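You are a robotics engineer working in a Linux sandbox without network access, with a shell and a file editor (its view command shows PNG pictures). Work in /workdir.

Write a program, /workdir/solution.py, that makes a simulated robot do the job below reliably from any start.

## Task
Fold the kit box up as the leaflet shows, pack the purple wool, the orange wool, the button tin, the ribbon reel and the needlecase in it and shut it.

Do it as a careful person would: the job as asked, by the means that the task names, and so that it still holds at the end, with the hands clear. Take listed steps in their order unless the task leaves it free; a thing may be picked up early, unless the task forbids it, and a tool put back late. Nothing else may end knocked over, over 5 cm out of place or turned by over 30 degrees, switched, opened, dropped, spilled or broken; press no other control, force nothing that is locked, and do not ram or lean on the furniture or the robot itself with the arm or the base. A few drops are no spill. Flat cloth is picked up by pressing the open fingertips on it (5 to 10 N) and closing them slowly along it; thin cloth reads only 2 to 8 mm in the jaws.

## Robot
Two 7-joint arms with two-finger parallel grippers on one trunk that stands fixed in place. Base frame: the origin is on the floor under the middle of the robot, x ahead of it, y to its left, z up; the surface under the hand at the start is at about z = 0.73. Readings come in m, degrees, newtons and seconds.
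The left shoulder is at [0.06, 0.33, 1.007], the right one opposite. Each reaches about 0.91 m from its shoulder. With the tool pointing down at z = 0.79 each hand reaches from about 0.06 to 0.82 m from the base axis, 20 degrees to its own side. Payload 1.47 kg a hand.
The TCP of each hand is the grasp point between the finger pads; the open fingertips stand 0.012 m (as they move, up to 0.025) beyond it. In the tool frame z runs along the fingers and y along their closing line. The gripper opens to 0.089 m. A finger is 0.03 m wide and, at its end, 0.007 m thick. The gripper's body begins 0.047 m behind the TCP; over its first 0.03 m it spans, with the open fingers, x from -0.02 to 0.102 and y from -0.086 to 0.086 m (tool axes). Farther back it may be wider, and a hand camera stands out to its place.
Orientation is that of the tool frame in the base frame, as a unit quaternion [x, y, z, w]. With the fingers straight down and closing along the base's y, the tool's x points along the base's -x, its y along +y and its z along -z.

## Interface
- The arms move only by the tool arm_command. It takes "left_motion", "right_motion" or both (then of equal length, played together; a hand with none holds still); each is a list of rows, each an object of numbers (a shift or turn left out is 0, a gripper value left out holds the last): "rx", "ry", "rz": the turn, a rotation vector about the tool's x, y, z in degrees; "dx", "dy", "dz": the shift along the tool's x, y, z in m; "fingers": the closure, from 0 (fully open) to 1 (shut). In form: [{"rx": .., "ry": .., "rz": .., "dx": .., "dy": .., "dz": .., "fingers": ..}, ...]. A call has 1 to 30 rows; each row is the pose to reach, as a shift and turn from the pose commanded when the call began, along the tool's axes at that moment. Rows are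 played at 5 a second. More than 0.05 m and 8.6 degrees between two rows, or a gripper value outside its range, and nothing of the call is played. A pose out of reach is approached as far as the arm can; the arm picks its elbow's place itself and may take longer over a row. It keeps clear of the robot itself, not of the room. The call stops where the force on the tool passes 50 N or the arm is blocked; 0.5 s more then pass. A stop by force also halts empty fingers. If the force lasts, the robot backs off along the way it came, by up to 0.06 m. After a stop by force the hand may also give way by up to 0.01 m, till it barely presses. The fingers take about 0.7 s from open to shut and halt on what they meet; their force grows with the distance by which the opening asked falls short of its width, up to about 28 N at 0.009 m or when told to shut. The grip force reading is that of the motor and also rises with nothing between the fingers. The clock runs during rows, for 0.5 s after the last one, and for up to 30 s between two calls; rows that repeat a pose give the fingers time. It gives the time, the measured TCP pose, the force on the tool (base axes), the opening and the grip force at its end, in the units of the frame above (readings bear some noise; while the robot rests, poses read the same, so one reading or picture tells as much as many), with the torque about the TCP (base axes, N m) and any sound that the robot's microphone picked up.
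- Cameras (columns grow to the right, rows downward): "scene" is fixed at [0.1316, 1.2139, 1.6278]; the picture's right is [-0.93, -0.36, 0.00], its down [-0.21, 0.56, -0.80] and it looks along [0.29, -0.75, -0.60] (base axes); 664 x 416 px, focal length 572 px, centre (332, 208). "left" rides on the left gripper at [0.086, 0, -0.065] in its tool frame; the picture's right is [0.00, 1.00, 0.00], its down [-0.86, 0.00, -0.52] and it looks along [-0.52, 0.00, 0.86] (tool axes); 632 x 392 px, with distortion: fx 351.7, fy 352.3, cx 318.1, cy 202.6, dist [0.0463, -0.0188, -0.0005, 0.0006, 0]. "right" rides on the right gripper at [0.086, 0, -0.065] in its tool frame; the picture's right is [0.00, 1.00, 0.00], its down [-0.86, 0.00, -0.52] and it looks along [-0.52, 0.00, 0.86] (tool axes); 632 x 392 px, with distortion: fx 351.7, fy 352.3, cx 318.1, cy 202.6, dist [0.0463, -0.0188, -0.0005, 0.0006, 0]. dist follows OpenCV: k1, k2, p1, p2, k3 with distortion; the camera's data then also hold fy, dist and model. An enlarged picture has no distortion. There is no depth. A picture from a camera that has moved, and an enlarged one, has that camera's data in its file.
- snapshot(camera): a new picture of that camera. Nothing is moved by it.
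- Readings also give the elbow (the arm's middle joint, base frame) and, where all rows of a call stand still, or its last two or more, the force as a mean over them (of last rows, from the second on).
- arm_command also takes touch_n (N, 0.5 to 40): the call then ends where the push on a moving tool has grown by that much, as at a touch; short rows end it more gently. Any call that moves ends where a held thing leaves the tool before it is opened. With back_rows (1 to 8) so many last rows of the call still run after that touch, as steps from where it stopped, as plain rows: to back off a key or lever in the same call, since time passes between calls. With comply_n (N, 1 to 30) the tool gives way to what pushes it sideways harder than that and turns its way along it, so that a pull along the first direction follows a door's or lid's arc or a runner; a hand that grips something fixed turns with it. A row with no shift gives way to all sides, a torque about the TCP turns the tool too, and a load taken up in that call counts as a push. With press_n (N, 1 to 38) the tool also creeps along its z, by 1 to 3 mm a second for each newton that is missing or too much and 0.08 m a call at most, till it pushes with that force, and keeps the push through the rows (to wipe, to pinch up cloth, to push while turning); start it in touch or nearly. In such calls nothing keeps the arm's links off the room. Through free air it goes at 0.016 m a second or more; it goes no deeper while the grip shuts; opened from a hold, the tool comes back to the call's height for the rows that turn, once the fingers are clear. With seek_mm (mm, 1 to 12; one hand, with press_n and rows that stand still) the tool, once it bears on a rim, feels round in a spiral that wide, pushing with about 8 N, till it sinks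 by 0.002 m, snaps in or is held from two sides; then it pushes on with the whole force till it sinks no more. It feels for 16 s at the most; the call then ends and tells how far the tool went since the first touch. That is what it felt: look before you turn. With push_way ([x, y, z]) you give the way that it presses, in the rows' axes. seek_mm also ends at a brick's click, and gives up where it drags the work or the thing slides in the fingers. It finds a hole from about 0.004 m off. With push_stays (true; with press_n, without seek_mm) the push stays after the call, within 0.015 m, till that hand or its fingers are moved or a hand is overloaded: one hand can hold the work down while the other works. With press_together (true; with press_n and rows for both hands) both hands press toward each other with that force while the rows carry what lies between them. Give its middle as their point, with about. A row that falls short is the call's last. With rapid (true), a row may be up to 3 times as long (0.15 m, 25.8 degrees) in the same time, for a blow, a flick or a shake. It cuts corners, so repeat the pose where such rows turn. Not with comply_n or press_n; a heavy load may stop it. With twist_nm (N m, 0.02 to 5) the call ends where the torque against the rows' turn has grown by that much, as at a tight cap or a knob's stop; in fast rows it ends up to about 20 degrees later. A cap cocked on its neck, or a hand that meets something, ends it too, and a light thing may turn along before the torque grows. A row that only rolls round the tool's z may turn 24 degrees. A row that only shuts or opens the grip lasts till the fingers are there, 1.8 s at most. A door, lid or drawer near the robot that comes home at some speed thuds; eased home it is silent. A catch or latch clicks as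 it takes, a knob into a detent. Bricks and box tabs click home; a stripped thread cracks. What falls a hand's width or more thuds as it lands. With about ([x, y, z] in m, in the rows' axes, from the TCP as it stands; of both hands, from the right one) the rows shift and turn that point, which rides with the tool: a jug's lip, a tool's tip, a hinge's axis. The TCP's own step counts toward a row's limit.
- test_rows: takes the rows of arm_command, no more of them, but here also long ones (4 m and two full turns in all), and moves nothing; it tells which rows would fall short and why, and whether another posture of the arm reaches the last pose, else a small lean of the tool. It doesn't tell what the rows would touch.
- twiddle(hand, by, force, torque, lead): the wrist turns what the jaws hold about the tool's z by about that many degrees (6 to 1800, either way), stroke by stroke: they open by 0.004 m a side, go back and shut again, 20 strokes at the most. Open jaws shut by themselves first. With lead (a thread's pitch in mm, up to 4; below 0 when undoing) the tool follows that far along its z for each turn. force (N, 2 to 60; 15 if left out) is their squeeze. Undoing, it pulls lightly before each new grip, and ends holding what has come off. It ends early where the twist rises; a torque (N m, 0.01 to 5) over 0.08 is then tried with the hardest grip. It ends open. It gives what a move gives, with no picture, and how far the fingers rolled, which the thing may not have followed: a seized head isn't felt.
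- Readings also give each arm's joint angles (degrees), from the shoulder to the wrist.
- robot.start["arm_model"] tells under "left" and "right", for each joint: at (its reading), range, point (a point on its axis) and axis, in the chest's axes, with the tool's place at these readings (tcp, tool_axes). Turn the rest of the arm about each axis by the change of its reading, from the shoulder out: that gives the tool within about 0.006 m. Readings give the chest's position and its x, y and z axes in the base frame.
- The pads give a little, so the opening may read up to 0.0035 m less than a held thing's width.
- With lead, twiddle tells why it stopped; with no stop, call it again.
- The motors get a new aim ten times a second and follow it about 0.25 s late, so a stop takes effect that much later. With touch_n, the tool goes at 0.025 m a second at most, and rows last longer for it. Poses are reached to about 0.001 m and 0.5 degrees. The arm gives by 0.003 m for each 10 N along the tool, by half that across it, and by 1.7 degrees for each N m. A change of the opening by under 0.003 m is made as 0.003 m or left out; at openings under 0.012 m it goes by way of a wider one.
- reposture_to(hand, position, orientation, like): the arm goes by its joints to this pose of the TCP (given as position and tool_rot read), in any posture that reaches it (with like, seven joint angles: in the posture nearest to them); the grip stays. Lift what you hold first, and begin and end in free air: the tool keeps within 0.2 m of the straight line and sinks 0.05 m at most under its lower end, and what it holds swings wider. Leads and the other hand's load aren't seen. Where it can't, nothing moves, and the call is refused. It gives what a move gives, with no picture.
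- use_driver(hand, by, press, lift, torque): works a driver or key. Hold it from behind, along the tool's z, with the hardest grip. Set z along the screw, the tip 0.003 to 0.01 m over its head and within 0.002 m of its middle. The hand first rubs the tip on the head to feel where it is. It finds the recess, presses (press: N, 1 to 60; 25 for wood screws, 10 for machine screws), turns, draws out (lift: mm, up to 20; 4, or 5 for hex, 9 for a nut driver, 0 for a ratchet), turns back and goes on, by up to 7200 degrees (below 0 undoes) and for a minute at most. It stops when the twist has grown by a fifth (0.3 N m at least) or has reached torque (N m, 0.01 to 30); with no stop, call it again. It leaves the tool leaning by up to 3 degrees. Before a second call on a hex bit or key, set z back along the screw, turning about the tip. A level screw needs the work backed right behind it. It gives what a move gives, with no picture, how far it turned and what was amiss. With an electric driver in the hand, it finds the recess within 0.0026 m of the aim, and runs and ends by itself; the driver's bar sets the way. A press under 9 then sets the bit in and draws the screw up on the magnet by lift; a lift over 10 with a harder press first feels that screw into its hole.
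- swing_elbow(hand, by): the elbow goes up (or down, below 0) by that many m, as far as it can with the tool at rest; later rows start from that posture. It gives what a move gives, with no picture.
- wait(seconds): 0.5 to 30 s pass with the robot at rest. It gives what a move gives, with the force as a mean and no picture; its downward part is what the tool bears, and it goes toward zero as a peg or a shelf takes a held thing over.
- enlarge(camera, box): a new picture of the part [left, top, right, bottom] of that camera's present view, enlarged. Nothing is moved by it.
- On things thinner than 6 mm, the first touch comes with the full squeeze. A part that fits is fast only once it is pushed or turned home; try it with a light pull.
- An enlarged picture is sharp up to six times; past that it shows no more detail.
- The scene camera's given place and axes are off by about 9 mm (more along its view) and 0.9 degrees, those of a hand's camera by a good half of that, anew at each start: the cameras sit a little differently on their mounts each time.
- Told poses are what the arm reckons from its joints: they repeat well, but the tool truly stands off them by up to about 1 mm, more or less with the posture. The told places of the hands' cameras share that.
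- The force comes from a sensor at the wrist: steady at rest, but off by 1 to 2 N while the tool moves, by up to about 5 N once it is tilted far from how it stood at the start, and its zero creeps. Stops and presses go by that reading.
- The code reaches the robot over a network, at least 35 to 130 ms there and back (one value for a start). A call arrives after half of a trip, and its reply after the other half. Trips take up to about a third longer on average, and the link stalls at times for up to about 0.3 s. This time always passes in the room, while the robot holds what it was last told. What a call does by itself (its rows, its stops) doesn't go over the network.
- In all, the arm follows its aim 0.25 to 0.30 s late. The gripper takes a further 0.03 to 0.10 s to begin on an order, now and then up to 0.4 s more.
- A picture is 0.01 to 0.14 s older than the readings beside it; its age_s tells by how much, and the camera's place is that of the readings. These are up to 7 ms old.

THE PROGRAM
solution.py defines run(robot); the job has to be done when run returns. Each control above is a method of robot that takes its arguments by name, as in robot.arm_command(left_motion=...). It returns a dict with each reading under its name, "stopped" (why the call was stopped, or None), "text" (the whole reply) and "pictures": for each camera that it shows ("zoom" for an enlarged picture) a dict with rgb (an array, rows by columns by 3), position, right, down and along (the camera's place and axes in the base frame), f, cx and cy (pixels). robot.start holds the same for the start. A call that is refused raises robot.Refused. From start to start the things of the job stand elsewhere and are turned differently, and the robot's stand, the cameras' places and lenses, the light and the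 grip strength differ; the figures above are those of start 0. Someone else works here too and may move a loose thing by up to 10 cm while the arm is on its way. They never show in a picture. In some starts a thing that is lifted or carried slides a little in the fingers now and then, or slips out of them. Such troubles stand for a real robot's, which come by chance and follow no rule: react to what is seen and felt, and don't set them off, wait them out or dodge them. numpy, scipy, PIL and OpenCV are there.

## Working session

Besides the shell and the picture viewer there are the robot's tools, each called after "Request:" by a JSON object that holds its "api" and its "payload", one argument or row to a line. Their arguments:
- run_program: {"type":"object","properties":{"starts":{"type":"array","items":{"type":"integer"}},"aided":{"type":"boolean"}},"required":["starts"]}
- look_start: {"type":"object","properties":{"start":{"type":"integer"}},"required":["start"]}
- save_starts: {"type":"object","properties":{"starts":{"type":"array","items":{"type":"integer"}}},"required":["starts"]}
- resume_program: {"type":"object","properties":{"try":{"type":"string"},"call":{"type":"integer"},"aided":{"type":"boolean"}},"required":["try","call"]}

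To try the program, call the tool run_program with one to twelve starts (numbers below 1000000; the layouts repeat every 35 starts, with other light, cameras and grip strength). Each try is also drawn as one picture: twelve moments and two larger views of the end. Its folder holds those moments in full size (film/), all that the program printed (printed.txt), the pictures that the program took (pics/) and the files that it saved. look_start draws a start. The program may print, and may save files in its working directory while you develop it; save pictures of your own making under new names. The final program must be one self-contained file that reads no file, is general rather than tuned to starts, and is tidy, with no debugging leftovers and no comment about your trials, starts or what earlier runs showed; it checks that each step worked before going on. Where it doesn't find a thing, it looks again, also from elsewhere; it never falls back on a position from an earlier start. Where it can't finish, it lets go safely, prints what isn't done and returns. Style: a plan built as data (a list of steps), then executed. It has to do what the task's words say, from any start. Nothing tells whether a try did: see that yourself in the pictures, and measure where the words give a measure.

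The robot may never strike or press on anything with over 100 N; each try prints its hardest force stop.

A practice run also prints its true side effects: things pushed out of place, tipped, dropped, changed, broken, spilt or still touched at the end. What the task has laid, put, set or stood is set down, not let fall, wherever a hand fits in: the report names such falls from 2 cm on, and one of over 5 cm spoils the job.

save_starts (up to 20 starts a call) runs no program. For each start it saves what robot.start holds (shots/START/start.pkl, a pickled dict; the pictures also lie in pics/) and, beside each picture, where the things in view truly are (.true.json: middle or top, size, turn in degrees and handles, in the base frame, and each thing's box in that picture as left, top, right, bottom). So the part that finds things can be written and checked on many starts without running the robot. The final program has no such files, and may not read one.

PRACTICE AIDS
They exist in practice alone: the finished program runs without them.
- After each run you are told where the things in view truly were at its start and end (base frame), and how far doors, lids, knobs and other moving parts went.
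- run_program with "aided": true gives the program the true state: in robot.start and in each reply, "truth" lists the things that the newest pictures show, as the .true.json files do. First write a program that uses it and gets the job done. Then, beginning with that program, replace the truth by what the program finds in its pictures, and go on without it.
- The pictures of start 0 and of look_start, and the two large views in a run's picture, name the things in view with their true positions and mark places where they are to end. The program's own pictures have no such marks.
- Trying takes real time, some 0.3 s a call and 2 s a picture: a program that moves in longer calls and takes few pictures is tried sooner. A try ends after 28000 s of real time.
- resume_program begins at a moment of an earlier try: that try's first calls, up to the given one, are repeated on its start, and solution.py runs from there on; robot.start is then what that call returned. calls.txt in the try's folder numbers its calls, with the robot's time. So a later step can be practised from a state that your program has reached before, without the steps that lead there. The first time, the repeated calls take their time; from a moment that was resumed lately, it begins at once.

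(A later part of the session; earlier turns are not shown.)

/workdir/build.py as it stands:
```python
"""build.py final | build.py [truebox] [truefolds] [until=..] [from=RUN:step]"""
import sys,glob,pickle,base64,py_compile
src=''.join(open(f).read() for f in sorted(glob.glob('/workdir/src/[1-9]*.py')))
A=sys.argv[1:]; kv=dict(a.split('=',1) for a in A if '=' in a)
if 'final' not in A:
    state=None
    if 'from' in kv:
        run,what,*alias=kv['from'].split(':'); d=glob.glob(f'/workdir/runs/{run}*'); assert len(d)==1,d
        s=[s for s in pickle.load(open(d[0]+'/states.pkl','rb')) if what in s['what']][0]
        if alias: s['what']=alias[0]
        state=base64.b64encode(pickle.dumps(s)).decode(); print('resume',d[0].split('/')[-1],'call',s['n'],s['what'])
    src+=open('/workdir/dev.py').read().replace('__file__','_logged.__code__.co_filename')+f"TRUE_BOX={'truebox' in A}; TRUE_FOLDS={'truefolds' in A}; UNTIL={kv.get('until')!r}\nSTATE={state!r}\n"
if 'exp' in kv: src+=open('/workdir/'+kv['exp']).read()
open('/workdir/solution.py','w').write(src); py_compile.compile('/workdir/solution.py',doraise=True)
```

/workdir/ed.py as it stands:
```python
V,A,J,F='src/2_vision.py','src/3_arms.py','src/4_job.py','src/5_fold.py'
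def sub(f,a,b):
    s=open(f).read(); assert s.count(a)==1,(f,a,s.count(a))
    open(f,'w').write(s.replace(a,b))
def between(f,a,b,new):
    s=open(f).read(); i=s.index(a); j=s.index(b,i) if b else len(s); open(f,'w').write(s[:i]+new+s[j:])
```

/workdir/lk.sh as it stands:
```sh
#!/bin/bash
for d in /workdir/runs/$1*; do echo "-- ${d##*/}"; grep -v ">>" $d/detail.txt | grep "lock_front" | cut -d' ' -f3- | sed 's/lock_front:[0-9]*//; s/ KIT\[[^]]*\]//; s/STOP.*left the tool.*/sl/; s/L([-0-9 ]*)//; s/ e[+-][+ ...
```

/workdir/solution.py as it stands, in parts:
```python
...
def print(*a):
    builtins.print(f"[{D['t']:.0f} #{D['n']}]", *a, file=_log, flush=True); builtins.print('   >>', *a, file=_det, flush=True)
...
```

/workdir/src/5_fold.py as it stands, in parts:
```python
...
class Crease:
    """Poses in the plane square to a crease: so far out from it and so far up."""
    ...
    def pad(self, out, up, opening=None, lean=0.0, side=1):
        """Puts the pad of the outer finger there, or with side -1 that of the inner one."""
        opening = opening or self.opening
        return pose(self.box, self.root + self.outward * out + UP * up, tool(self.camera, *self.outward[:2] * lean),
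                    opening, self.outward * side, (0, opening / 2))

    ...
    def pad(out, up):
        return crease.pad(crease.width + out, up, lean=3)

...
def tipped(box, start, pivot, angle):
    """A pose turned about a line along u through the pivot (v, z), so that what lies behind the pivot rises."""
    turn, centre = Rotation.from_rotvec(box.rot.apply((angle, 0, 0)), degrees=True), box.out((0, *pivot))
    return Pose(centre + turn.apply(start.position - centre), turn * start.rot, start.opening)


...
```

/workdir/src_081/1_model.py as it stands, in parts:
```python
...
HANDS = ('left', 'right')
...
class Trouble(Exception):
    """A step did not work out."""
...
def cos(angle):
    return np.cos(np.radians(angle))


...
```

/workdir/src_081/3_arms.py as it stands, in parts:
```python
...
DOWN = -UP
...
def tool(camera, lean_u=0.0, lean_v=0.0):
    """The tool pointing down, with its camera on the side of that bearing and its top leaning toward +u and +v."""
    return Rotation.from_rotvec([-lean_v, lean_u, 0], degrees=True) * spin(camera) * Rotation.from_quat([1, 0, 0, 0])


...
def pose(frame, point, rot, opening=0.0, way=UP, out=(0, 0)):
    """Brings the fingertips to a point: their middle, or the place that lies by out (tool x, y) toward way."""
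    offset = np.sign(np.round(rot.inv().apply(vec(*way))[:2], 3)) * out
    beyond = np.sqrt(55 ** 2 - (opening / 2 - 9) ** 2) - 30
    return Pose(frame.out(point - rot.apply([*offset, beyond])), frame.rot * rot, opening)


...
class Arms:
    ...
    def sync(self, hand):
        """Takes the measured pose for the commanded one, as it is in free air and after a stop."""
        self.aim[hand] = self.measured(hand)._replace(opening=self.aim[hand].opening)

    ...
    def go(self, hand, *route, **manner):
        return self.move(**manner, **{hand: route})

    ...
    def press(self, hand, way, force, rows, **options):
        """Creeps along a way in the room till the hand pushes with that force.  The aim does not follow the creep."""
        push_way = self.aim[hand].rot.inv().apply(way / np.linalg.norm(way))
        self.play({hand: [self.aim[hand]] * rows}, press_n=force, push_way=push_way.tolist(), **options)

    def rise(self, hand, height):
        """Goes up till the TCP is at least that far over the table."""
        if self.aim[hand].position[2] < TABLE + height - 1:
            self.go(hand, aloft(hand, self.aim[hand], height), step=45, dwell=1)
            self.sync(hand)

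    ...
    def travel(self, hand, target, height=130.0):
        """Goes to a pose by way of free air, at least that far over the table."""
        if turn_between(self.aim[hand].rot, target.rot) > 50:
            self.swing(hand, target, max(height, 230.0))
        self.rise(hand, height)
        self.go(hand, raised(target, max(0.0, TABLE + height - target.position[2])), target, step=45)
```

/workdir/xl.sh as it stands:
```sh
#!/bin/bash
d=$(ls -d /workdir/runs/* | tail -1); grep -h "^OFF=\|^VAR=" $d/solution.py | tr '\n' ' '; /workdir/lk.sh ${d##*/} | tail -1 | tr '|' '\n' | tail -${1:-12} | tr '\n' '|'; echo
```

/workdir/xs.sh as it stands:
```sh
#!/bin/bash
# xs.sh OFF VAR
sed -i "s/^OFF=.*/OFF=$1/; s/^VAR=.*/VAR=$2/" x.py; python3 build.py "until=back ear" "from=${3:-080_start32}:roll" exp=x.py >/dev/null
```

Request:
{"api": "resume_program", "payload": {
  "try": "080_start27",
  "call": 223,
  "aided": true
}}

```text
start 27: the program ran to its end; ended at 426 s after 8 calls; force stops 0; side effects: kit box is still touched; picture: runs/087_start27/film.png
truly, at the start (base frame, m): kit box middle [0.579, 0.219, 0.731], turned 31.0 degrees; purple wool middle [0.545, -0.046, 0.739], turned -3.0 degrees; kit box inside top [0.578, 0.22, 0.733], turned 31.0 degrees; orange wool middle [0.622, -0.204, 0.739], turned -143.0 degrees; button tin middle [0.397, 0.021, 0.739], turned -130.0 degrees; ribbon reel middle [0.702, -0.047, 0.738], turned -148.0 degrees; needlecase middle [0.606, -0.11, 0.738], turned -23.0 degrees; kit box left back ear middle [0.423, 0.243, 0.731], turned to 0.0 degrees (shut 90.0, open 0.0); kit box left side middle [0.475, 0.156, 0.731], turned to 0.0 degrees (shut 90.0, open 0.0); kit box left lid wing middle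 [0.381, 0.334, 0.731], turned to 0.0 degrees (shut 90.0, open 0.0); kit box back wall middle [0.527, 0.305, 0.731], turned to -0.0 degrees (shut 90.0, open 0.0); kit box lid middle [0.477, 0.388, 0.731], turned to 0.0 degrees (shut 90.0, open 0.0); kit box left front ear middle [0.528, 0.068, 0.731], turned to -0.0 degrees (shut 90.0, open 0.0); kit box front wall middle [0.631, 0.132, 0.731], turned to -0.0 degrees (shut 90.0, open 0.0); kit box lid flap middle [0.43, 0.466, 0.731], turned to 0.0 degrees (shut 90.0, open 0.0); kit box wall top middle [0.645, 0.108, 0.731], turned to -0.0 degrees (shut 90.0, open 0.0)
truly, at the end (base frame, m): kit box middle [0.484, 0.167, 0.731], turned -3.0 degrees; purple wool middle [0.497, -0.099, 0.739], turned -5.0 degrees; kit box inside top [0.484, 0.169, 0.733], turned -3.0 degrees; button tin middle [0.393, -0.087, 0.739], turned -141.0 degrees; kit box back wall middle [0.489, 0.268, 0.731], turned to 0.3 degrees (shut 90.0, open 0.0); kit box wall top middle [0.48, 0.094, 0.781], turned to 84.5 degrees (shut 90.0, open 0.0); kit box inner wall middle [0.48, 0.097, 0.757], turned to 94.6 degrees (shut 90.0, open 0.0); kit box front wall middle [0.479, 0.09, 0.756], turned to 89.4 degrees (shut 90.0, open 0.0); kit box right side middle [0.58, 0.162, 0.756], turned to 90.5 degrees (shut 90.0, open 0.0); kit box left side middle [0.387, 0.172, 0.756], turned to 90.5 degrees (shut 90.0, open 0.0); kit box left front ear middle [0.413, 0.097, 0.756], turned to 89.6 degrees (shut 90.0, open 0.0); kit box right front ear middle [0.547, 0.09, 0.756], turned to 89.6 degrees (shut 90.0, open 0.0); kit box right back ear middle [0.603, 0.255, 0.756], turned to -41.6 degrees (shut 90.0, open 0.0); kit box left back ear middle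 [0.375, 0.267, 0.756], turned to -39.0 degrees (shut 90.0, open 0.0); kit box lid middle [0.494, 0.364, 0.732], turned to -0.3 degrees (shut 90.0, open 0.0); kit box right lid wing middle [0.605, 0.361, 0.732], turned to 0.0 degrees (shut 90.0, open 0.0)
truly, parts that move: kit box left back ear turns from 90 (shut) to 0 (open) degrees: 0 at the start, -39.1 to 0 on the way, -39 at the end; kit box left side turns from 90 (shut) to 0 (open) degrees: 0 at the start, 0 to 90.5 on the way, 90.5 at the end; kit box left lid wing turns from 90 (shut) to 0 (open) degrees: 0 at the start, 0 to 0 on the way, 0 at the end; kit box back wall turns from 90 (shut) to 0 (open) degrees: -0 at the start, -0 to 0.8 on the way, 0.3 at the end; kit box lid turns from 90 (shut) to 0 (open) degrees: 0 at the start, -0.3 to 0 on the way, -0.3 at the end; kit box left front ear turns from 90 (shut) to 0 (open) degrees: -0 at the start, -0 to 94.6 on the way, 89.6 at the end; kit box front wall turns from 90 (shut) to 0 (open) degrees: -0 at the start, -0 to 90.7 on the way, 89.4 at the end; kit box lid flap turns from 90 (shut) to 0 (open) degrees: 0 at the start, 0 to 0 on the way, 0 at the end
```

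```bash
cd /workdir; ./xl.sh 15; d=$(ls -d runs/* | tail -1); head -3 $d/detail.txt | cut -c1-400
```

```text
OFF=0 VAR=0  w30.0 f90 i106 t70 ORA[622 -204 9 y-143 t0] BUT[393 -87 9 y-141 t0] RIB[702 -47 8 y-148 t0]| R(-2 1 2) w9.2 i109| R(1 5 -3) w9.2| w12.5 i104 t75| w0.0| w0.0|P R(-6 -4 19) w0.0 t84 i95 heard: click, click|rise:506< w0.0||
   >> == roll the front wall over and lock it (cpu 0)
#203 413.7 lock_front:1438 L(-1 -2 30) w30.0 fro=90 inn=106 top=70 e--=90 e+-=90 s+=90 s-=90 e++=-42 e-+=-39 KIT[484 167 1 y-3 t0] ORA[622 -204 9 y-143 t0] BUT[393 -87 9 y-141 t0] RIB[702 -47 8 y-148 t0]
#204 415.5 lock_front:1442 L(-1 -2 30) R(-2 1 2) w9.2 inn=109
```

```bash
cd /workdir; cat > e.py <<'EOF'
from ed import *
between(F, "def lock_front(job):", "def tipped(", '''def astride_front(job, v, height, opening):
    return pose(job.box, (0, v, height), tool(0), opening)


def roll_inner_wall(job):
    """Rolls the inner wall down with one finger while the other backs the front wall.  The finger first presses
    close to the wall's top, so that the outer of the two creases there gives first."""
    arms, crease = job.arms, Crease(job.box, 'front', 102, 0, 45)

    def tip(out, up, lean=45, opening=None):
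        return crease.pad(out, up, opening, lean, -1)

    arms.travel('right', tip(85, 56), 170)
    arms.go('right', tip(42, 58), tip(15, 66), tip(-4, 66), step=12)
    for out, up in ((-9, 61), (-11, 56), (-12.5, 51)):
        arms.go('right', tip(out, up, 42), step=2, dwell=1)
    for out, up, lean in ((-17, 47, 32), (-23, 42, 24), (-25, 36, 16), (-22, 26.5, 8), (-16, 18, 3)):
        arms.go('right', tip(out, up, lean, (1.5 - out) / cos(lean)), step=4, turn=4, dwell=1)
    arms.go('right', astride_front(job, -64, 20, 30), astride_front(job, -63.5, 3, 31), step=4, dwell=2)


def seat_tabs(job, *squeeze):
    """Squeezes the two walls together along a way of (v, height, opening), which brings the tabs over their slots,
    and presses them home from above."""
    def astride(*places):
        return [astride_front(job, *place) for place in places]

    arms = job.arms
    for target in astride(*squeeze):
        arms.go('right', target, step=3, dwell=3)
    arms.go('right', *astride((-72, 12, 30), (-72.5, 65, 30), (-72.5, 62, 0)), dwell=2)
    arms.go('right', *astride((-72.5, 56, 0)), step=3)
    arms.press('right', DOWN, 22, 12)
    arms.sync('right')
    arms.go('right', *astride((-72.5, 65, 0), (-72, 65, 30)), dwell=2)


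def lock_front(job):
    arms = job.arms
    roll_inner_wall(job)
    seat_tabs(job, (-65, 3, 22), (-67, 4, 0), (-70, 7, 0), (-72.5, 10, 0), (-72, 5, 12))
    if arms.clicks < 2 and not arms.go('right', astride_front(job, -72, 5, 30), step=5, touch=4):
        seat_tabs(job, (-72, 5, 0), (-72, 8, 0), (-72, 8, 12))
    arms.rise('right', 130)
    if arms.clicks < 2:
        raise Trouble('the tabs have not clicked home')
    job.folds.update({name: 90 for name in ('front', 'top', 'inner', ('side', 1), ('side', -1), ('ear', 1, -1),
                                            ('ear', -1, -1))})


''')
EOF
python3 e.py; cat > x.py <<'EOF'

OFF=0
VAR=0
def roll_inner_wall(job):
    for h in HANDS: job.arms.sync(h)
    job.arms.go('right', astride_front(job, -72, 65, 30), dwell=2)
_seat = seat_tabs
def seat_tabs(job, *squeeze):
    if len(squeeze) == 3: _seat(job, *squeeze)
EOF
./xs.sh 0 0 080_start27
```

```text
(no output)
```

Request:
{"api": "resume_program", "payload": {
  "try": "080_start27",
  "call": 223,
  "aided": true
}}

```text
start 27: the program ran to its end; ended at 431 s after 10 calls; force stops 0; side effects: kit box is still touched; picture: runs/088_start27/film.png
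truly, at the start (base frame, m): kit box middle [0.579, 0.219, 0.731], turned 31.0 degrees; purple wool middle [0.545, -0.046, 0.739], turned -3.0 degrees; kit box inside top [0.578, 0.22, 0.733], turned 31.0 degrees; orange wool middle [0.622, -0.204, 0.739], turned -143.0 degrees; button tin middle [0.397, 0.021, 0.739], turned -130.0 degrees; ribbon reel middle [0.702, -0.047, 0.738], turned -148.0 degrees; needlecase middle [0.606, -0.11, 0.738], turned -23.0 degrees; kit box left back ear middle [0.423, 0.243, 0.731], turned to 0.0 degrees (shut 90.0, open 0.0); kit box left side middle [0.475, 0.156, 0.731], turned to 0.0 degrees (shut 90.0, open 0.0); kit box left lid wing middle [0.381, 0.334, 0.731], turned to 0.0 degrees (shut 90.0, open 0.0); kit box back wall middle [0.527, 0.305, 0.731], turned to -0.0 degrees (shut 90.0, open 0.0); kit box lid middle [0.477, 0.388, 0.731], turned to 0.0 degrees (shut 90.0, open 0.0); kit box left front ear middle [0.528, 0.068, 0.731], turned to -0.0 degrees (shut 90.0, open 0.0); kit box front wall middle [0.631, 0.132, 0.731], turned to -0.0 degrees (shut 90.0, open 0.0); kit box lid flap middle [0.43, 0.466, 0.731], turned to 0.0 degrees (shut 90.0, open 0.0); kit box wall top middle [0.645, 0.108, 0.731], turned to -0.0 degrees (shut 90.0, open 0.0)
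truly, at the end (base frame, m): kit box middle [0.484, 0.167, 0.731], turned -3.0 degrees; purple wool middle [0.497, -0.099, 0.739], turned -5.0 degrees; kit box inside top [0.484, 0.169, 0.733], turned -3.0 degrees; button tin middle [0.393, -0.087, 0.739], turned -141.0 degrees; kit box back wall middle [0.489, 0.268, 0.731], turned to 0.3 degrees (shut 90.0, open 0.0); kit box wall top middle [0.48, 0.094, 0.781], turned to 86.8 degrees (shut 90.0, open 0.0); kit box inner wall middle [0.48, 0.098, 0.757], turned to 92.3 degrees (shut 90.0, open 0.0); kit box front wall middle [0.48, 0.09, 0.756], turned to 89.4 degrees (shut 90.0, open 0.0); kit box right side middle [0.58, 0.162, 0.756], turned to 90.5 degrees (shut 90.0, open 0.0); kit box left side middle [0.387, 0.172, 0.756], turned to 90.5 degrees (shut 90.0, open 0.0); kit box left front ear middle [0.413, 0.097, 0.756], turned to 89.6 degrees (shut 90.0, open 0.0); kit box right front ear middle [0.547, 0.09, 0.756], turned to 89.6 degrees (shut 90.0, open 0.0); kit box right back ear middle [0.603, 0.255, 0.756], turned to -41.6 degrees (shut 90.0, open 0.0); kit box left back ear middle [0.375, 0.267, 0.756], turned to -39.0 degrees (shut 90.0, open 0.0); kit box lid middle [0.494, 0.364, 0.732], turned to -0.3 degrees (shut 90.0, open 0.0); kit box right lid wing middle [0.604, 0.361, 0.732], turned to 0.0 degrees (shut 90.0, open 0.0)
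truly, parts that move: kit box left back ear turns from 90 (shut) to 0 (open) degrees: 0 at the start, -39 to 0 on the way, -39 at the end; kit box left side turns from 90 (shut) to 0 (open) degrees: 0 at the start, 0 to 90.5 on the way, 90.5 at the end; kit box left lid wing turns from 90 (shut) to 0 (open) degrees: 0 at the start, 0 to 0 on the way, 0 at the end; kit box back wall turns from 90 (shut) to 0 (open) degrees: -0 at the start, -0 to 0.3 on the way, 0.3 at the end; kit box lid turns from 90 (shut) to 0 (open) degrees: 0 at the start, -0.3 to 0 on the way, -0.3 at the end; kit box left front ear turns from 90 (shut) to 0 (open) degrees: -0 at the start, -0 to 90.1 on the way, 89.6 at the end; kit box front wall turns from 90 (shut) to 0 (open) degrees: -0 at the start, -0 to 90.6 on the way, 89.4 at the end; kit box lid flap turns from 90 (shut) to 0 (open) degrees: 0 at the start, 0 to 0 on the way, 0 at the end
```

```bash
cd /workdir; d=$(ls -d runs/* | tail -1); grep -v ">>" $d/detail.txt | cut -c1-150; python3 build.py final; awk 'length>120' solution.py; rm -rf src_089; cp -r src src_089;  python3 -c "
base=[12,13,15,16,17,18,19,21,22,23,24,25]
print([b+35*(130+11*i) for i,b in enumerate(base)])"
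```

```text
#203 413.7 roll_inner_wall:1453<lock_front:1107 L(-1 -1 30) w30.0 top=70 inn=106 fro=90 e--=90 e+-=90 s+=90 s-=90 e++=-42 e-+=-39 KIT[484 167 1 y-3 t0
#204 416.7 lock_front:1109 L(-1 -1 30) w30.0
#205 418.5 seat_tabs:1097<seat_tabs:1456 L(-1 -1 30) R(0 0 1) w9.2 inn=109
#206 419.9 seat_tabs:1097<seat_tabs:1456 L(-1 -1 30) R(2 2 -4) w9.2
#207 422.6 seat_tabs:1097<seat_tabs:1456 L(-1 -2 30) w12.5 inn=103 top=76
#208 424.4 seat_tabs:1098<seat_tabs:1456 L(-1 -2 30) w0.0
#209 425.4 seat_tabs:1099<seat_tabs:1456 L(-1 -2 30) w0.0
#210 428.4 press:501<seat_tabs:1100 L(-0 -1 29) R(-7 -5 19) w0.0 top=87 inn=92 heard: click, click
#211 430.2 seat_tabs:1102<seat_tabs:1456 L(-1 -1 30) w30.0
#212 431.2 rise:506<lock_front:1111 L(-1 -2 30) w30.0
[4562, 4948, 5335, 5721, 6107, 6493, 6879, 7266, 7652, 8038, 8424, 8810]
```

Request:
{"api": "run_program", "payload": {
  "starts": [4562,4948,5335,5721,6107,6493,6879,7266,7652,8038]
}}

```text
start 4562: the program ran to its end; ended at 910 s after 514 calls; force stops 1, the hardest at 50 N; side effects: none; picture: runs/089_start4562/film.png
truly, at the start (base frame, m): kit box middle [0.512, 0.186, 0.731], turned -18.0 degrees; purple wool middle [0.44, -0.111, 0.739], turned 158.0 degrees; kit box inside top [0.512, 0.188, 0.733], turned -18.0 degrees; orange wool middle [0.705, 0.017, 0.739], turned -129.0 degrees; button tin middle [0.851, -0.05, 0.739], turned -49.0 degrees; ribbon reel middle [0.74, -0.098, 0.738], turned -21.0 degrees; needlecase middle [0.667, -0.195, 0.738], turned -68.0 degrees; kit box left front ear middle [0.365, 0.126, 0.731], turned to -0.0 degrees (shut 90.0, open 0.0); kit box left side middle [0.396, 0.224, 0.731], turned to 0.0 degrees (shut 90.0, open 0.0); kit box front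 wall middle [0.481, 0.09, 0.731], turned to -0.0 degrees (shut 90.0, open 0.0); kit box wall top middle [0.472, 0.063, 0.731], turned to -0.0 degrees (shut 90.0, open 0.0); kit box inner wall middle [0.464, 0.037, 0.731], turned to -0.0 degrees (shut 90.0, open 0.0); kit box left back ear middle [0.428, 0.319, 0.731], turned to 0.0 degrees (shut 90.0, open 0.0); kit box back wall middle [0.543, 0.283, 0.731], turned to -0.0 degrees (shut 90.0, open 0.0); kit box right front ear middle [0.595, 0.052, 0.731], turned to -0.0 degrees (shut 90.0, open 0.0); kit box right side middle [0.627, 0.149, 0.731], turned to 0.0 degrees (shut 90.0, open 0.0)
truly, at the end (base frame, m): kit box middle [0.476, 0.169, 0.731], turned -6.0 degrees; purple wool middle [0.423, 0.147, 0.742], turned 84.0 degrees; kit box inside top [0.476, 0.171, 0.733], turned -6.0 degrees; orange wool middle [0.48, 0.14, 0.742], turned 84.0 degrees; button tin middle [0.502, 0.206, 0.742], turned -165.0 degrees; kit box left back ear middle [0.416, 0.25, 0.756], turned to 89.4 degrees (shut 90.0, open 0.0); kit box back wall middle [0.485, 0.246, 0.756], turned to 87.5 degrees (shut 90.0, open 0.0); kit box left lid wing middle [0.385, 0.184, 0.76], turned to 89.3 degrees (shut 90.0, open 0.0); kit box left side middle [0.38, 0.18, 0.756], turned to 90.0 degrees (shut 90.0, open 0.0); kit box lid middle [0.477, 0.176, 0.779], turned to 94.0 degrees (shut 90.0, open 0.0); kit box right back ear middle [0.553, 0.234, 0.756], turned to 89.4 degrees (shut 90.0, open 0.0); kit box wall top middle [0.467, 0.096, 0.781], turned to 87.5 degrees (shut 90.0, open 0.0); kit box front wall middle [0.467, 0.093, 0.756], turned to 89.4 degrees (shut 90.0, open 0.0); kit box inner wall middle [0.468, 0.1, 0.757], turned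 to 91.6 degrees (shut 90.0, open 0.0); kit box left front ear middle [0.401, 0.104, 0.756], turned to 89.6 degrees (shut 90.0, open 0.0); kit box lid flap middle [0.468, 0.104, 0.756], turned to 85.7 degrees (shut 90.0, open 0.0)
truly, parts that move: kit box left front ear turns from 90 (shut) to 0 (open) degrees: -0 at the start, -77.6 to 155.2 on the way, 89.6 at the end; kit box left side turns from 90 (shut) to 0 (open) degrees: 0 at the start, 0 to 160.7 on the way, 90 at the end; kit box front wall turns from 90 (shut) to 0 (open) degrees: -0 at the start, -0 to 90.7 on the way, 89.4 at the end; kit box wall top turns from 90 (shut) to 0 (open) degrees: -0 at the start, -0.1 to 98.8 on the way, 87.5 at the end; kit box inner wall turns from 90 (shut) to 0 (open) degrees: -0 at the start, -0 to 109.1 on the way, 91.6 at the end; kit box left back ear turns from 90 (shut) to 0 (open) degrees: 0 at the start, -77.6 to 150.4 on the way, 89.4 at the end; kit box back wall turns from 90 (shut) to 0 (open) degrees: -0 at the start, -0 to 90.5 on the way, 87.5 at the end; kit box right front ear turns from 90 (shut) to 0 (open) degrees: -0 at the start, -77.9 to 151.5 on the way, 89.6 at the end
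roll the front wall over and lock it: stopped in row 2 (left hand): the force on the tool passed its limit at 50 N (the readings are from after the stop); the commanded pose is now the measured one
fold the left wing: the crease stands at -6 degrees
The box is folded, packed and shut.

start 4948: the program ran to its end; ended at 856 s after 485 calls; force stops 0; side effects: none; picture: runs/089_start4948/film.png
truly, at the start (base frame, m): kit box middle [0.515, 0.256, 0.731], turned 13.0 degrees; purple wool middle [0.447, -0.051, 0.739], turned -153.0 degrees; kit box inside top [0.515, 0.258, 0.733], turned 13.0 degrees; orange wool middle [0.614, -0.122, 0.739], turned 27.0 degrees; button tin middle [0.731, -0.118, 0.739], turned 16.0 degrees; ribbon reel middle [0.564, 0.01, 0.738], turned 131.0 degrees; needlecase middle [0.811, -0.027, 0.738], turned -158.0 degrees; kit box left side middle [0.397, 0.23, 0.731], turned to 0.0 degrees (shut 90.0, open 0.0); kit box front wall middle [0.537, 0.157, 0.731], turned to -0.0 degrees (shut 90.0, open 0.0); kit box back wall middle [0.493, 0.355, 0.731], turned to -0.0 degrees (shut 90.0, open 0.0); kit box left front ear middle [0.42, 0.13, 0.731], turned to -0.0 degrees (shut 90.0, open 0.0); kit box wall top middle [0.543, 0.13, 0.731], turned to -0.0 degrees (shut 90.0, open 0.0); kit box left back ear middle [0.375, 0.328, 0.731], turned to 0.0 degrees (shut 90.0, open 0.0); kit box inner wall middle [0.549, 0.103, 0.731], turned to -0.0 degrees (shut 90.0, open 0.0); kit box right side middle [0.634, 0.282, 0.731], turned to 0.0 degrees (shut 90.0, open 0.0); kit box right front ear middle [0.656, 0.182, 0.731], turned to -0.0 degrees (shut 90.0, open 0.0)
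truly, at the end (base frame, m): kit box middle [0.478, 0.166, 0.731], turned -3.0 degrees; purple wool middle [0.428, 0.14, 0.742], turned 87.0 degrees; kit box inside top [0.478, 0.167, 0.733], turned -3.0 degrees; orange wool middle [0.485, 0.139, 0.742], turned -92.0 degrees; ribbon reel middle [0.438, 0.206, 0.741], turned 6.0 degrees; needlecase middle [0.534, 0.148, 0.741], turned 87.0 degrees; kit box left back ear middle [0.412, 0.242, 0.756], turned to 89.4 degrees (shut 90.0, open 0.0); kit box back wall middle [0.481, 0.243, 0.756], turned to 87.4 degrees (shut 90.0, open 0.0); kit box left lid wing middle [0.386, 0.174, 0.763], turned to 89.3 degrees (shut 90.0, open 0.0); kit box lid middle [0.478, 0.173, 0.781], turned to 92.0 degrees (shut 90.0, open 0.0); kit box left side middle [0.381, 0.17, 0.756], turned to 90.3 degrees (shut 90.0, open 0.0); kit box right back ear middle [0.55, 0.236, 0.756], turned to 89.4 degrees (shut 90.0, open 0.0); kit box wall top middle [0.474, 0.092, 0.781], turned to 89.4 degrees (shut 90.0, open 0.0); kit box front wall middle [0.474, 0.089, 0.756], turned to 89.4 degrees (shut 90.0, open 0.0); kit box left front ear middle [0.407, 0.095, 0.756], turned to 89.6 degrees (shut 90.0, open 0.0); kit box inner wall middle [0.475, 0.096, 0.756], turned to 89.7 degrees (shut 90.0, open 0.0)
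truly, parts that move: kit box left side turns from 90 (shut) to 0 (open) degrees: 0 at the start, 0 to 160.5 on the way, 90.3 at the end; kit box front wall turns from 90 (shut) to 0 (open) degrees: -0 at the start, -0 to 90.8 on the way, 89.4 at the end; kit box back wall turns from 90 (shut) to 0 (open) degrees: -0 at the start, -0 to 90.5 on the way, 87.4 at the end; kit box left front ear turns from 90 (shut) to 0 (open) degrees: -0 at the start, -76.8 to 151.6 on the way, 89.6 at the end; kit box wall top turns from 90 (shut) to 0 (open) degrees: -0 at the start, -0 to 98.5 on the way, 89.4 at the end; kit box left back ear turns from 90 (shut) to 0 (open) degrees: 0 at the start, -76.8 to 153.9 on the way, 89.4 at the end; kit box inner wall turns from 90 (shut) to 0 (open) degrees: -0 at the start, -0 to 108.7 on the way, 89.7 at the end; kit box right side turns from 90 (shut) to 0 (open) degrees: 0 at the start, 0 to 160.7 on the way, 90.4 at the end
make room for folding: the purple wool is not in the grip
The box is folded, packed and shut.

start 5335: the program ran to its end; ended at 815 s after 435 calls; force stops 0; side effects: none; picture: runs/089_start5335/film.png
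truly, at the start (base frame, m): kit box middle [0.485, 0.183, 0.731], turned -42.0 degrees; purple wool middle [0.599, -0.045, 0.739], turned 83.0 degrees; kit box inside top [0.486, 0.184, 0.733], turned -42.0 degrees; orange wool middle [0.69, -0.113, 0.739], turned -137.0 degrees; button tin middle [0.539, -0.178, 0.739], turned 55.0 degrees; ribbon reel middle [0.796, -0.06, 0.738], turned -48.0 degrees; needlecase middle [0.433, -0.138, 0.738], turned 44.0 degrees; kit box left side middle [0.395, 0.265, 0.731], turned to 0.0 degrees (shut 90.0, open 0.0); kit box left front ear middle [0.326, 0.189, 0.731], turned to -0.0 degrees (shut 90.0, open 0.0); kit box front wall middle [0.416, 0.108, 0.731], turned to -0.0 degrees (shut 90.0, open 0.0); kit box wall top middle [0.397, 0.088, 0.731], turned to -0.0 degrees (shut 90.0, open 0.0); kit box left back ear middle [0.464, 0.339, 0.731], turned to 0.0 degrees (shut 90.0, open 0.0); kit box inner wall middle [0.379, 0.067, 0.731], turned to -0.0 degrees (shut 90.0, open 0.0); kit box back wall middle [0.553, 0.257, 0.731], turned to -0.0 degrees (shut 90.0, open 0.0); kit box right front ear middle [0.505, 0.026, 0.731], turned to -0.0 degrees (shut 90.0, open 0.0); kit box right side middle [0.574, 0.101, 0.731], turned to 0.0 degrees (shut 90.0, open 0.0)
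truly, at the end (base frame, m): kit box middle [0.477, 0.166, 0.731], turned -7.0 degrees; kit box inside top [0.478, 0.168, 0.733], turned -7.0 degrees; orange wool middle [0.483, 0.135, 0.742], turned 84.0 degrees; ribbon reel middle [0.44, 0.208, 0.741], turned -165.0 degrees; kit box left back ear middle [0.418, 0.247, 0.756], turned to 89.4 degrees (shut 90.0, open 0.0); kit box back wall middle [0.487, 0.244, 0.756], turned to 87.5 degrees (shut 90.0, open 0.0); kit box left lid wing middle [0.387, 0.182, 0.761], turned to 89.7 degrees (shut 90.0, open 0.0); kit box left side middle [0.382, 0.178, 0.756], turned to 89.9 degrees (shut 90.0, open 0.0); kit box lid middle [0.478, 0.173, 0.779], turned to 93.5 degrees (shut 90.0, open 0.0); kit box right back ear middle [0.555, 0.231, 0.756], turned to 89.4 degrees (shut 90.0, open 0.0); kit box wall top middle [0.469, 0.093, 0.781], turned to 89.4 degrees (shut 90.0, open 0.0); kit box front wall middle [0.468, 0.09, 0.756], turned to 89.4 degrees (shut 90.0, open 0.0); kit box inner wall middle [0.469, 0.097, 0.756], turned to 89.7 degrees (shut 90.0, open 0.0); kit box left front ear middle [0.402, 0.101, 0.756], turned to 89.6 degrees (shut 90.0, open 0.0); kit box lid flap middle [0.47, 0.102, 0.758], turned to 86.2 degrees (shut 90.0, open 0.0); kit box right front ear middle [0.536, 0.086, 0.756], turned to 89.6 degrees (shut 90.0, open 0.0)
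truly, parts that move: kit box left side turns from 90 (shut) to 0 (open) degrees: 0 at the start, 0 to 160.8 on the way, 89.9 at the end; kit box left front ear turns from 90 (shut) to 0 (open) degrees: -0 at the start, -77.9 to 152.8 on the way, 89.6 at the end; kit box front wall turns from 90 (shut) to 0 (open) degrees: -0 at the start, -0 to 90.6 on the way, 89.4 at the end; kit box wall top turns from 90 (shut) to 0 (open) degrees: -0 at the start, -0 to 98.6 on the way, 89.4 at the end; kit box left back ear turns from 90 (shut) to 0 (open) degrees: 0 at the start, -77.9 to 153.8 on the way, 89.4 at the end; kit box inner wall turns from 90 (shut) to 0 (open) degrees: -0 at the start, -0 to 109 on the way, 89.7 at the end; kit box back wall turns from 90 (shut) to 0 (open) degrees: -0 at the start, -0 to 90.5 on the way, 87.5 at the end; kit box right front ear turns from 90 (shut) to 0 (open) degrees: -0 at the start, -78.6 to 153.8 on the way, 89.6 at the end
The box is folded, packed and shut.

start 5721: the program ran to its end; ended at 551 s after 315 calls; force stops 0; side effects: none; picture: runs/089_start5721/film.png
truly, at the start (base frame, m): kit box middle [0.57, 0.187, 0.731], turned 30.0 degrees; purple wool middle [0.53, -0.093, 0.739], turned 173.0 degrees; kit box inside top [0.569, 0.189, 0.733], turned 30.0 degrees; orange wool middle [0.803, -0.264, 0.739], turned 130.0 degrees; button tin middle [0.715, -0.093, 0.739], turned -111.0 degrees; ribbon reel middle [0.611, -0.195, 0.738], turned -128.0 degrees; needlecase middle [0.869, -0.177, 0.738], turned 90.0 degrees; kit box left side middle [0.465, 0.127, 0.731], turned to 0.0 degrees (shut 90.0, open 0.0); kit box left front ear middle [0.516, 0.038, 0.731], turned to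 -0.0 degrees (shut 90.0, open 0.0); kit box left back ear middle [0.415, 0.214, 0.731], turned to 0.0 degrees (shut 90.0, open 0.0); kit box front wall middle [0.621, 0.1, 0.731], turned to -0.0 degrees (shut 90.0, open 0.0); kit box back wall middle [0.52, 0.275, 0.731], turned to -0.0 degrees (shut 90.0, open 0.0); kit box wall top middle [0.635, 0.075, 0.731], turned to -0.0 degrees (shut 90.0, open 0.0); kit box left lid wing middle [0.374, 0.306, 0.731], turned to 0.0 degrees (shut 90.0, open 0.0); kit box inner wall middle [0.648, 0.052, 0.731], turned to -0.0 degrees (shut 90.0, open 0.0); kit box lid middle [0.472, 0.358, 0.731], turned to 0.0 degrees (shut 90.0, open 0.0)
truly, at the end (base frame, m): kit box middle [0.47, 0.173, 0.731], turned -1.0 degrees; purple wool middle [0.53, -0.093, 0.739], turned 173.0 degrees; kit box inside top [0.47, 0.175, 0.733], turned -1.0 degrees; ribbon reel middle [0.611, -0.195, 0.738], turned -128.0 degrees; needlecase middle [0.869, -0.177, 0.738], turned 90.0 degrees; kit box inner wall middle [0.468, 0.088, 0.788], turned to 65.3 degrees (shut 90.0, open 0.0); kit box wall top middle [0.468, 0.066, 0.774], turned to 36.4 degrees (shut 90.0, open 0.0); kit box front wall middle [0.468, 0.082, 0.751], turned to 51.8 degrees (shut 90.0, open 0.0); kit box right front ear middle [0.535, 0.098, 0.755], turned to 88.5 degrees (shut 90.0, open 0.0); kit box left front ear middle [0.402, 0.101, 0.755], turned to 88.5 degrees (shut 90.0, open 0.0); kit box left side middle [0.374, 0.175, 0.756], turned to 91.8 degrees (shut 90.0, open 0.0); kit box right side middle [0.566, 0.172, 0.756], turned to 91.7 degrees (shut 90.0, open 0.0); kit box back wall middle [0.472, 0.275, 0.732], turned to 0.0 degrees (shut 90.0, open 0.0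); kit box left back ear middle [0.359, 0.27, 0.757], turned to -40.0 degrees (shut 90.0, open 0.0); kit box right back ear middle [0.585, 0.265, 0.757], turned to -40.4 degrees (shut 90.0, open 0.0); kit box lid middle [0.474, 0.371, 0.732], turned to -0.0 degrees (shut 90.0, open 0.0)
truly, parts that move: kit box left side turns from 90 (shut) to 0 (open) degrees: 0 at the start, 0 to 160.7 on the way, 91.8 at the end; kit box left front ear turns from 90 (shut) to 0 (open) degrees: -0 at the start, -77.5 to 154.2 on the way, 88.5 at the end; kit box left back ear turns from 90 (shut) to 0 (open) degrees: 0 at the start, -77.5 to 0.1 on the way, -40 at the end; kit box front wall turns from 90 (shut) to 0 (open) degrees: -0 at the start, -0 to 90.6 on the way, 51.8 at the end; kit box back wall turns from 90 (shut) to 0 (open) degrees: -0 at the start, -0 to 1.2 on the way, 0 at the end; kit box wall top turns from 90 (shut) to 0 (open) degrees: -0 at the start, -0 to 98.4 on the way, 36.4 at the end; kit box left lid wing turns from 90 (shut) to 0 (open) degrees: 0 at the start, 0 to 0 on the way, 0 at the end; kit box inner wall turns from 90 (shut) to 0 (open) degrees: -0 at the start, -0 to 112.6 on the way, 65.3 at the end
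roll the front wall over and lock it: the tabs have not clicked home
roll the front wall over and lock it: the tabs have not clicked home
roll the front wall over and lock it: the tabs have not clicked home
roll the front wall over and lock it: the tabs have not clicked home
roll the front wall over and lock it: the tabs have not clicked home
Not done: roll the front wall over and lock it; turn in the right back ear; turn in the left back ear; raise the back wall; lay the lid back; fold the right wing; fold the left wing; fold the flap; stand the lid up again; pack the purple wool; pack the orange wool; pack the button tin; pack the ribbon reel; pack the needlecase; see that all is packed; shut the lid; take the hands clear

start 6107: the program ran to its end; ended at 635 s after 371 calls; force stops 0; side effects: none; picture: runs/089_start6107/film.png
truly, at the start (base frame, m): kit box middle [0.545, 0.271, 0.731], turned 17.0 degrees; purple wool middle [0.483, -0.046, 0.739], turned 23.0 degrees; kit box inside top [0.545, 0.273, 0.733], turned 17.0 degrees; orange wool middle [0.708, 0.02, 0.739], turned -132.0 degrees; button tin middle [0.61, -0.047, 0.739], turned 79.0 degrees; ribbon reel middle [0.489, 0.045, 0.738], turned 106.0 degrees; needlecase middle [0.806, -0.049, 0.738], turned -110.0 degrees; kit box left side middle [0.429, 0.236, 0.731], turned to 0.0 degrees (shut 90.0, open 0.0); kit box left front ear middle [0.46, 0.138, 0.731], turned to -0.0 degrees (shut 90.0, open 0.0); kit box left back ear middle [0.4, 0.332, 0.731], turned to 0.0 degrees (shut 90.0, open 0.0); kit box front wall middle [0.575, 0.174, 0.731], turned to -0.0 degrees (shut 90.0, open 0.0); kit box wall top middle [0.583, 0.148, 0.731], turned to -0.0 degrees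 (shut 90.0, open 0.0); kit box back wall middle [0.516, 0.368, 0.731], turned to -0.0 degrees (shut 90.0, open 0.0); kit box inner wall middle [0.591, 0.122, 0.731], turned to -0.0 degrees (shut 90.0, open 0.0); kit box left lid wing middle [0.381, 0.431, 0.731], turned to 0.0 degrees (shut 90.0, open 0.0); kit box lid middle [0.488, 0.46, 0.731], turned to 0.0 degrees (shut 90.0, open 0.0)
truly, at the end (base frame, m): kit box middle [0.471, 0.172, 0.731], turned 0.0 degrees; purple wool middle [0.511, -0.1, 0.739], turned 16.0 degrees; kit box inside top [0.471, 0.174, 0.733], turned 0.0 degrees; orange wool middle [0.699, -0.128, 0.739], turned -143.0 degrees; button tin middle [0.629, -0.08, 0.739], turned 75.0 degrees; ribbon reel middle [0.42, -0.089, 0.738], turned 98.0 degrees; needlecase middle [0.806, -0.049, 0.738], turned -110.0 degrees; kit box inner wall middle [0.471, 0.089, 0.786], turned to 53.5 degrees (shut 90.0, open 0.0); kit box wall top middle [0.47, 0.066, 0.773], turned to 52.5 degrees (shut 90.0, open 0.0); kit box front wall middle [0.471, 0.08, 0.751], turned to 51.0 degrees (shut 90.0, open 0.0); kit box right front ear middle [0.537, 0.098, 0.755], turned to 88.5 degrees (shut 90.0, open 0.0); kit box left front ear middle [0.404, 0.099, 0.755], turned to 88.4 degrees (shut 90.0, open 0.0); kit box right side middle [0.567, 0.171, 0.756], turned to 91.6 degrees (shut 90.0, open 0.0); kit box left side middle [0.375, 0.173, 0.756], turned to 91.5 degrees (shut 90.0, open 0.0); kit box back wall middle [0.472, 0.273, 0.732], turned to 0.0 degrees (shut 90.0, open 0.0); kit box right back ear middle [0.586, 0.265, 0.756], turned to -41.0 degrees (shut 90.0, open 0.0)
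truly, parts that move: kit box left side turns from 90 (shut) to 0 (open) degrees: 0 at the start, 0 to 160.7 on the way, 91.5 at the end; kit box left front ear turns from 90 (shut) to 0 (open) degrees: -0 at the start, -78.8 to 152.1 on the way, 88.4 at the end; kit box left back ear turns from 90 (shut) to 0 (open) degrees: 0 at the start, -78.8 to 0.1 on the way, -41.4 at the end; kit box front wall turns from 90 (shut) to 0 (open) degrees: -0 at the start, -0 to 90.6 on the way, 51 at the end; kit box wall top turns from 90 (shut) to 0 (open) degrees: -0 at the start, -0 to 98.5 on the way, 52.5 at the end; kit box back wall turns from 90 (shut) to 0 (open) degrees: -0 at the start, -0 to 1.1 on the way, 0 at the end; kit box inner wall turns from 90 (shut) to 0 (open) degrees: -0 at the start, -0 to 93.9 on the way, 53.5 at the end; kit box left lid wing turns from 90 (shut) to 0 (open) degrees: 0 at the start, 0 to 0 on the way, 0 at the end
roll the front wall over and lock it: the tabs have not clicked home
roll the front wall over and lock it: the tabs have not clicked home
roll the front wall over and lock it: the tabs have not clicked home
roll the front wall over and lock it: the tabs have not clicked home
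roll the front wall over and lock it: the tabs have not clicked home
Not done: roll the front wall over and lock it; turn in the right back ear; turn in the left back ear; raise the back wall; lay the lid back; fold the right wing; fold the left wing; fold the flap; stand the lid up again; pack the purple wool; pack the orange wool; pack the button tin; pack the ribbon reel; pack the needlecase; see that all is packed; shut the lid; take the hands clear

start 6493: the program ran to its end; ended at 565 s after 335 calls; force stops 1, the hardest at 53 N; side effects: none; picture: runs/089_start6493/film.png
truly, at the start (base frame, m): kit box middle [0.557, 0.284, 0.731], turned 57.0 degrees; purple wool middle [0.479, 0.051, 0.739], turned -44.0 degrees; kit box inside top [0.556, 0.285, 0.733], turned 57.0 degrees; orange wool middle [0.566, 0.005, 0.739], turned 13.0 degrees; button tin middle [0.661, -0.07, 0.739], turned 158.0 degrees; ribbon reel middle [0.751, -0.004, 0.738], turned 85.0 degrees; needlecase middle [0.605, -0.153, 0.738], turned -25.0 degrees; kit box back wall middle [0.473, 0.339, 0.731], turned to -0.0 degrees (shut 90.0, open 0.0); kit box left back ear middle [0.407, 0.237, 0.731], turned to 0.0 degrees (shut 90.0, open 0.0); kit box lid middle [0.392, 0.392, 0.731], turned to 0.0 degrees (shut 90.0, open 0.0); kit box left lid wing middle [0.329, 0.3, 0.731], turned to 0.0 degrees (shut 90.0, open 0.0); kit box left side middle [0.491, 0.182, 0.731], turned to 0.0 degrees (shut 90.0, open 0.0); kit box right back ear middle [0.539, 0.44, 0.731], turned to 0.0 degrees (shut 90.0, open 0.0); kit box right lid wing middle [0.45, 0.486, 0.731], turned to 0.0 degrees (shut 90.0, open 0.0); kit box right side middle [0.624, 0.385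, 0.731], turned to 0.0 degrees (shut 90.0, open 0.0); kit box lid flap middle [0.315, 0.442, 0.731], turned to 0.0 degrees (shut 90.0, open 0.0)
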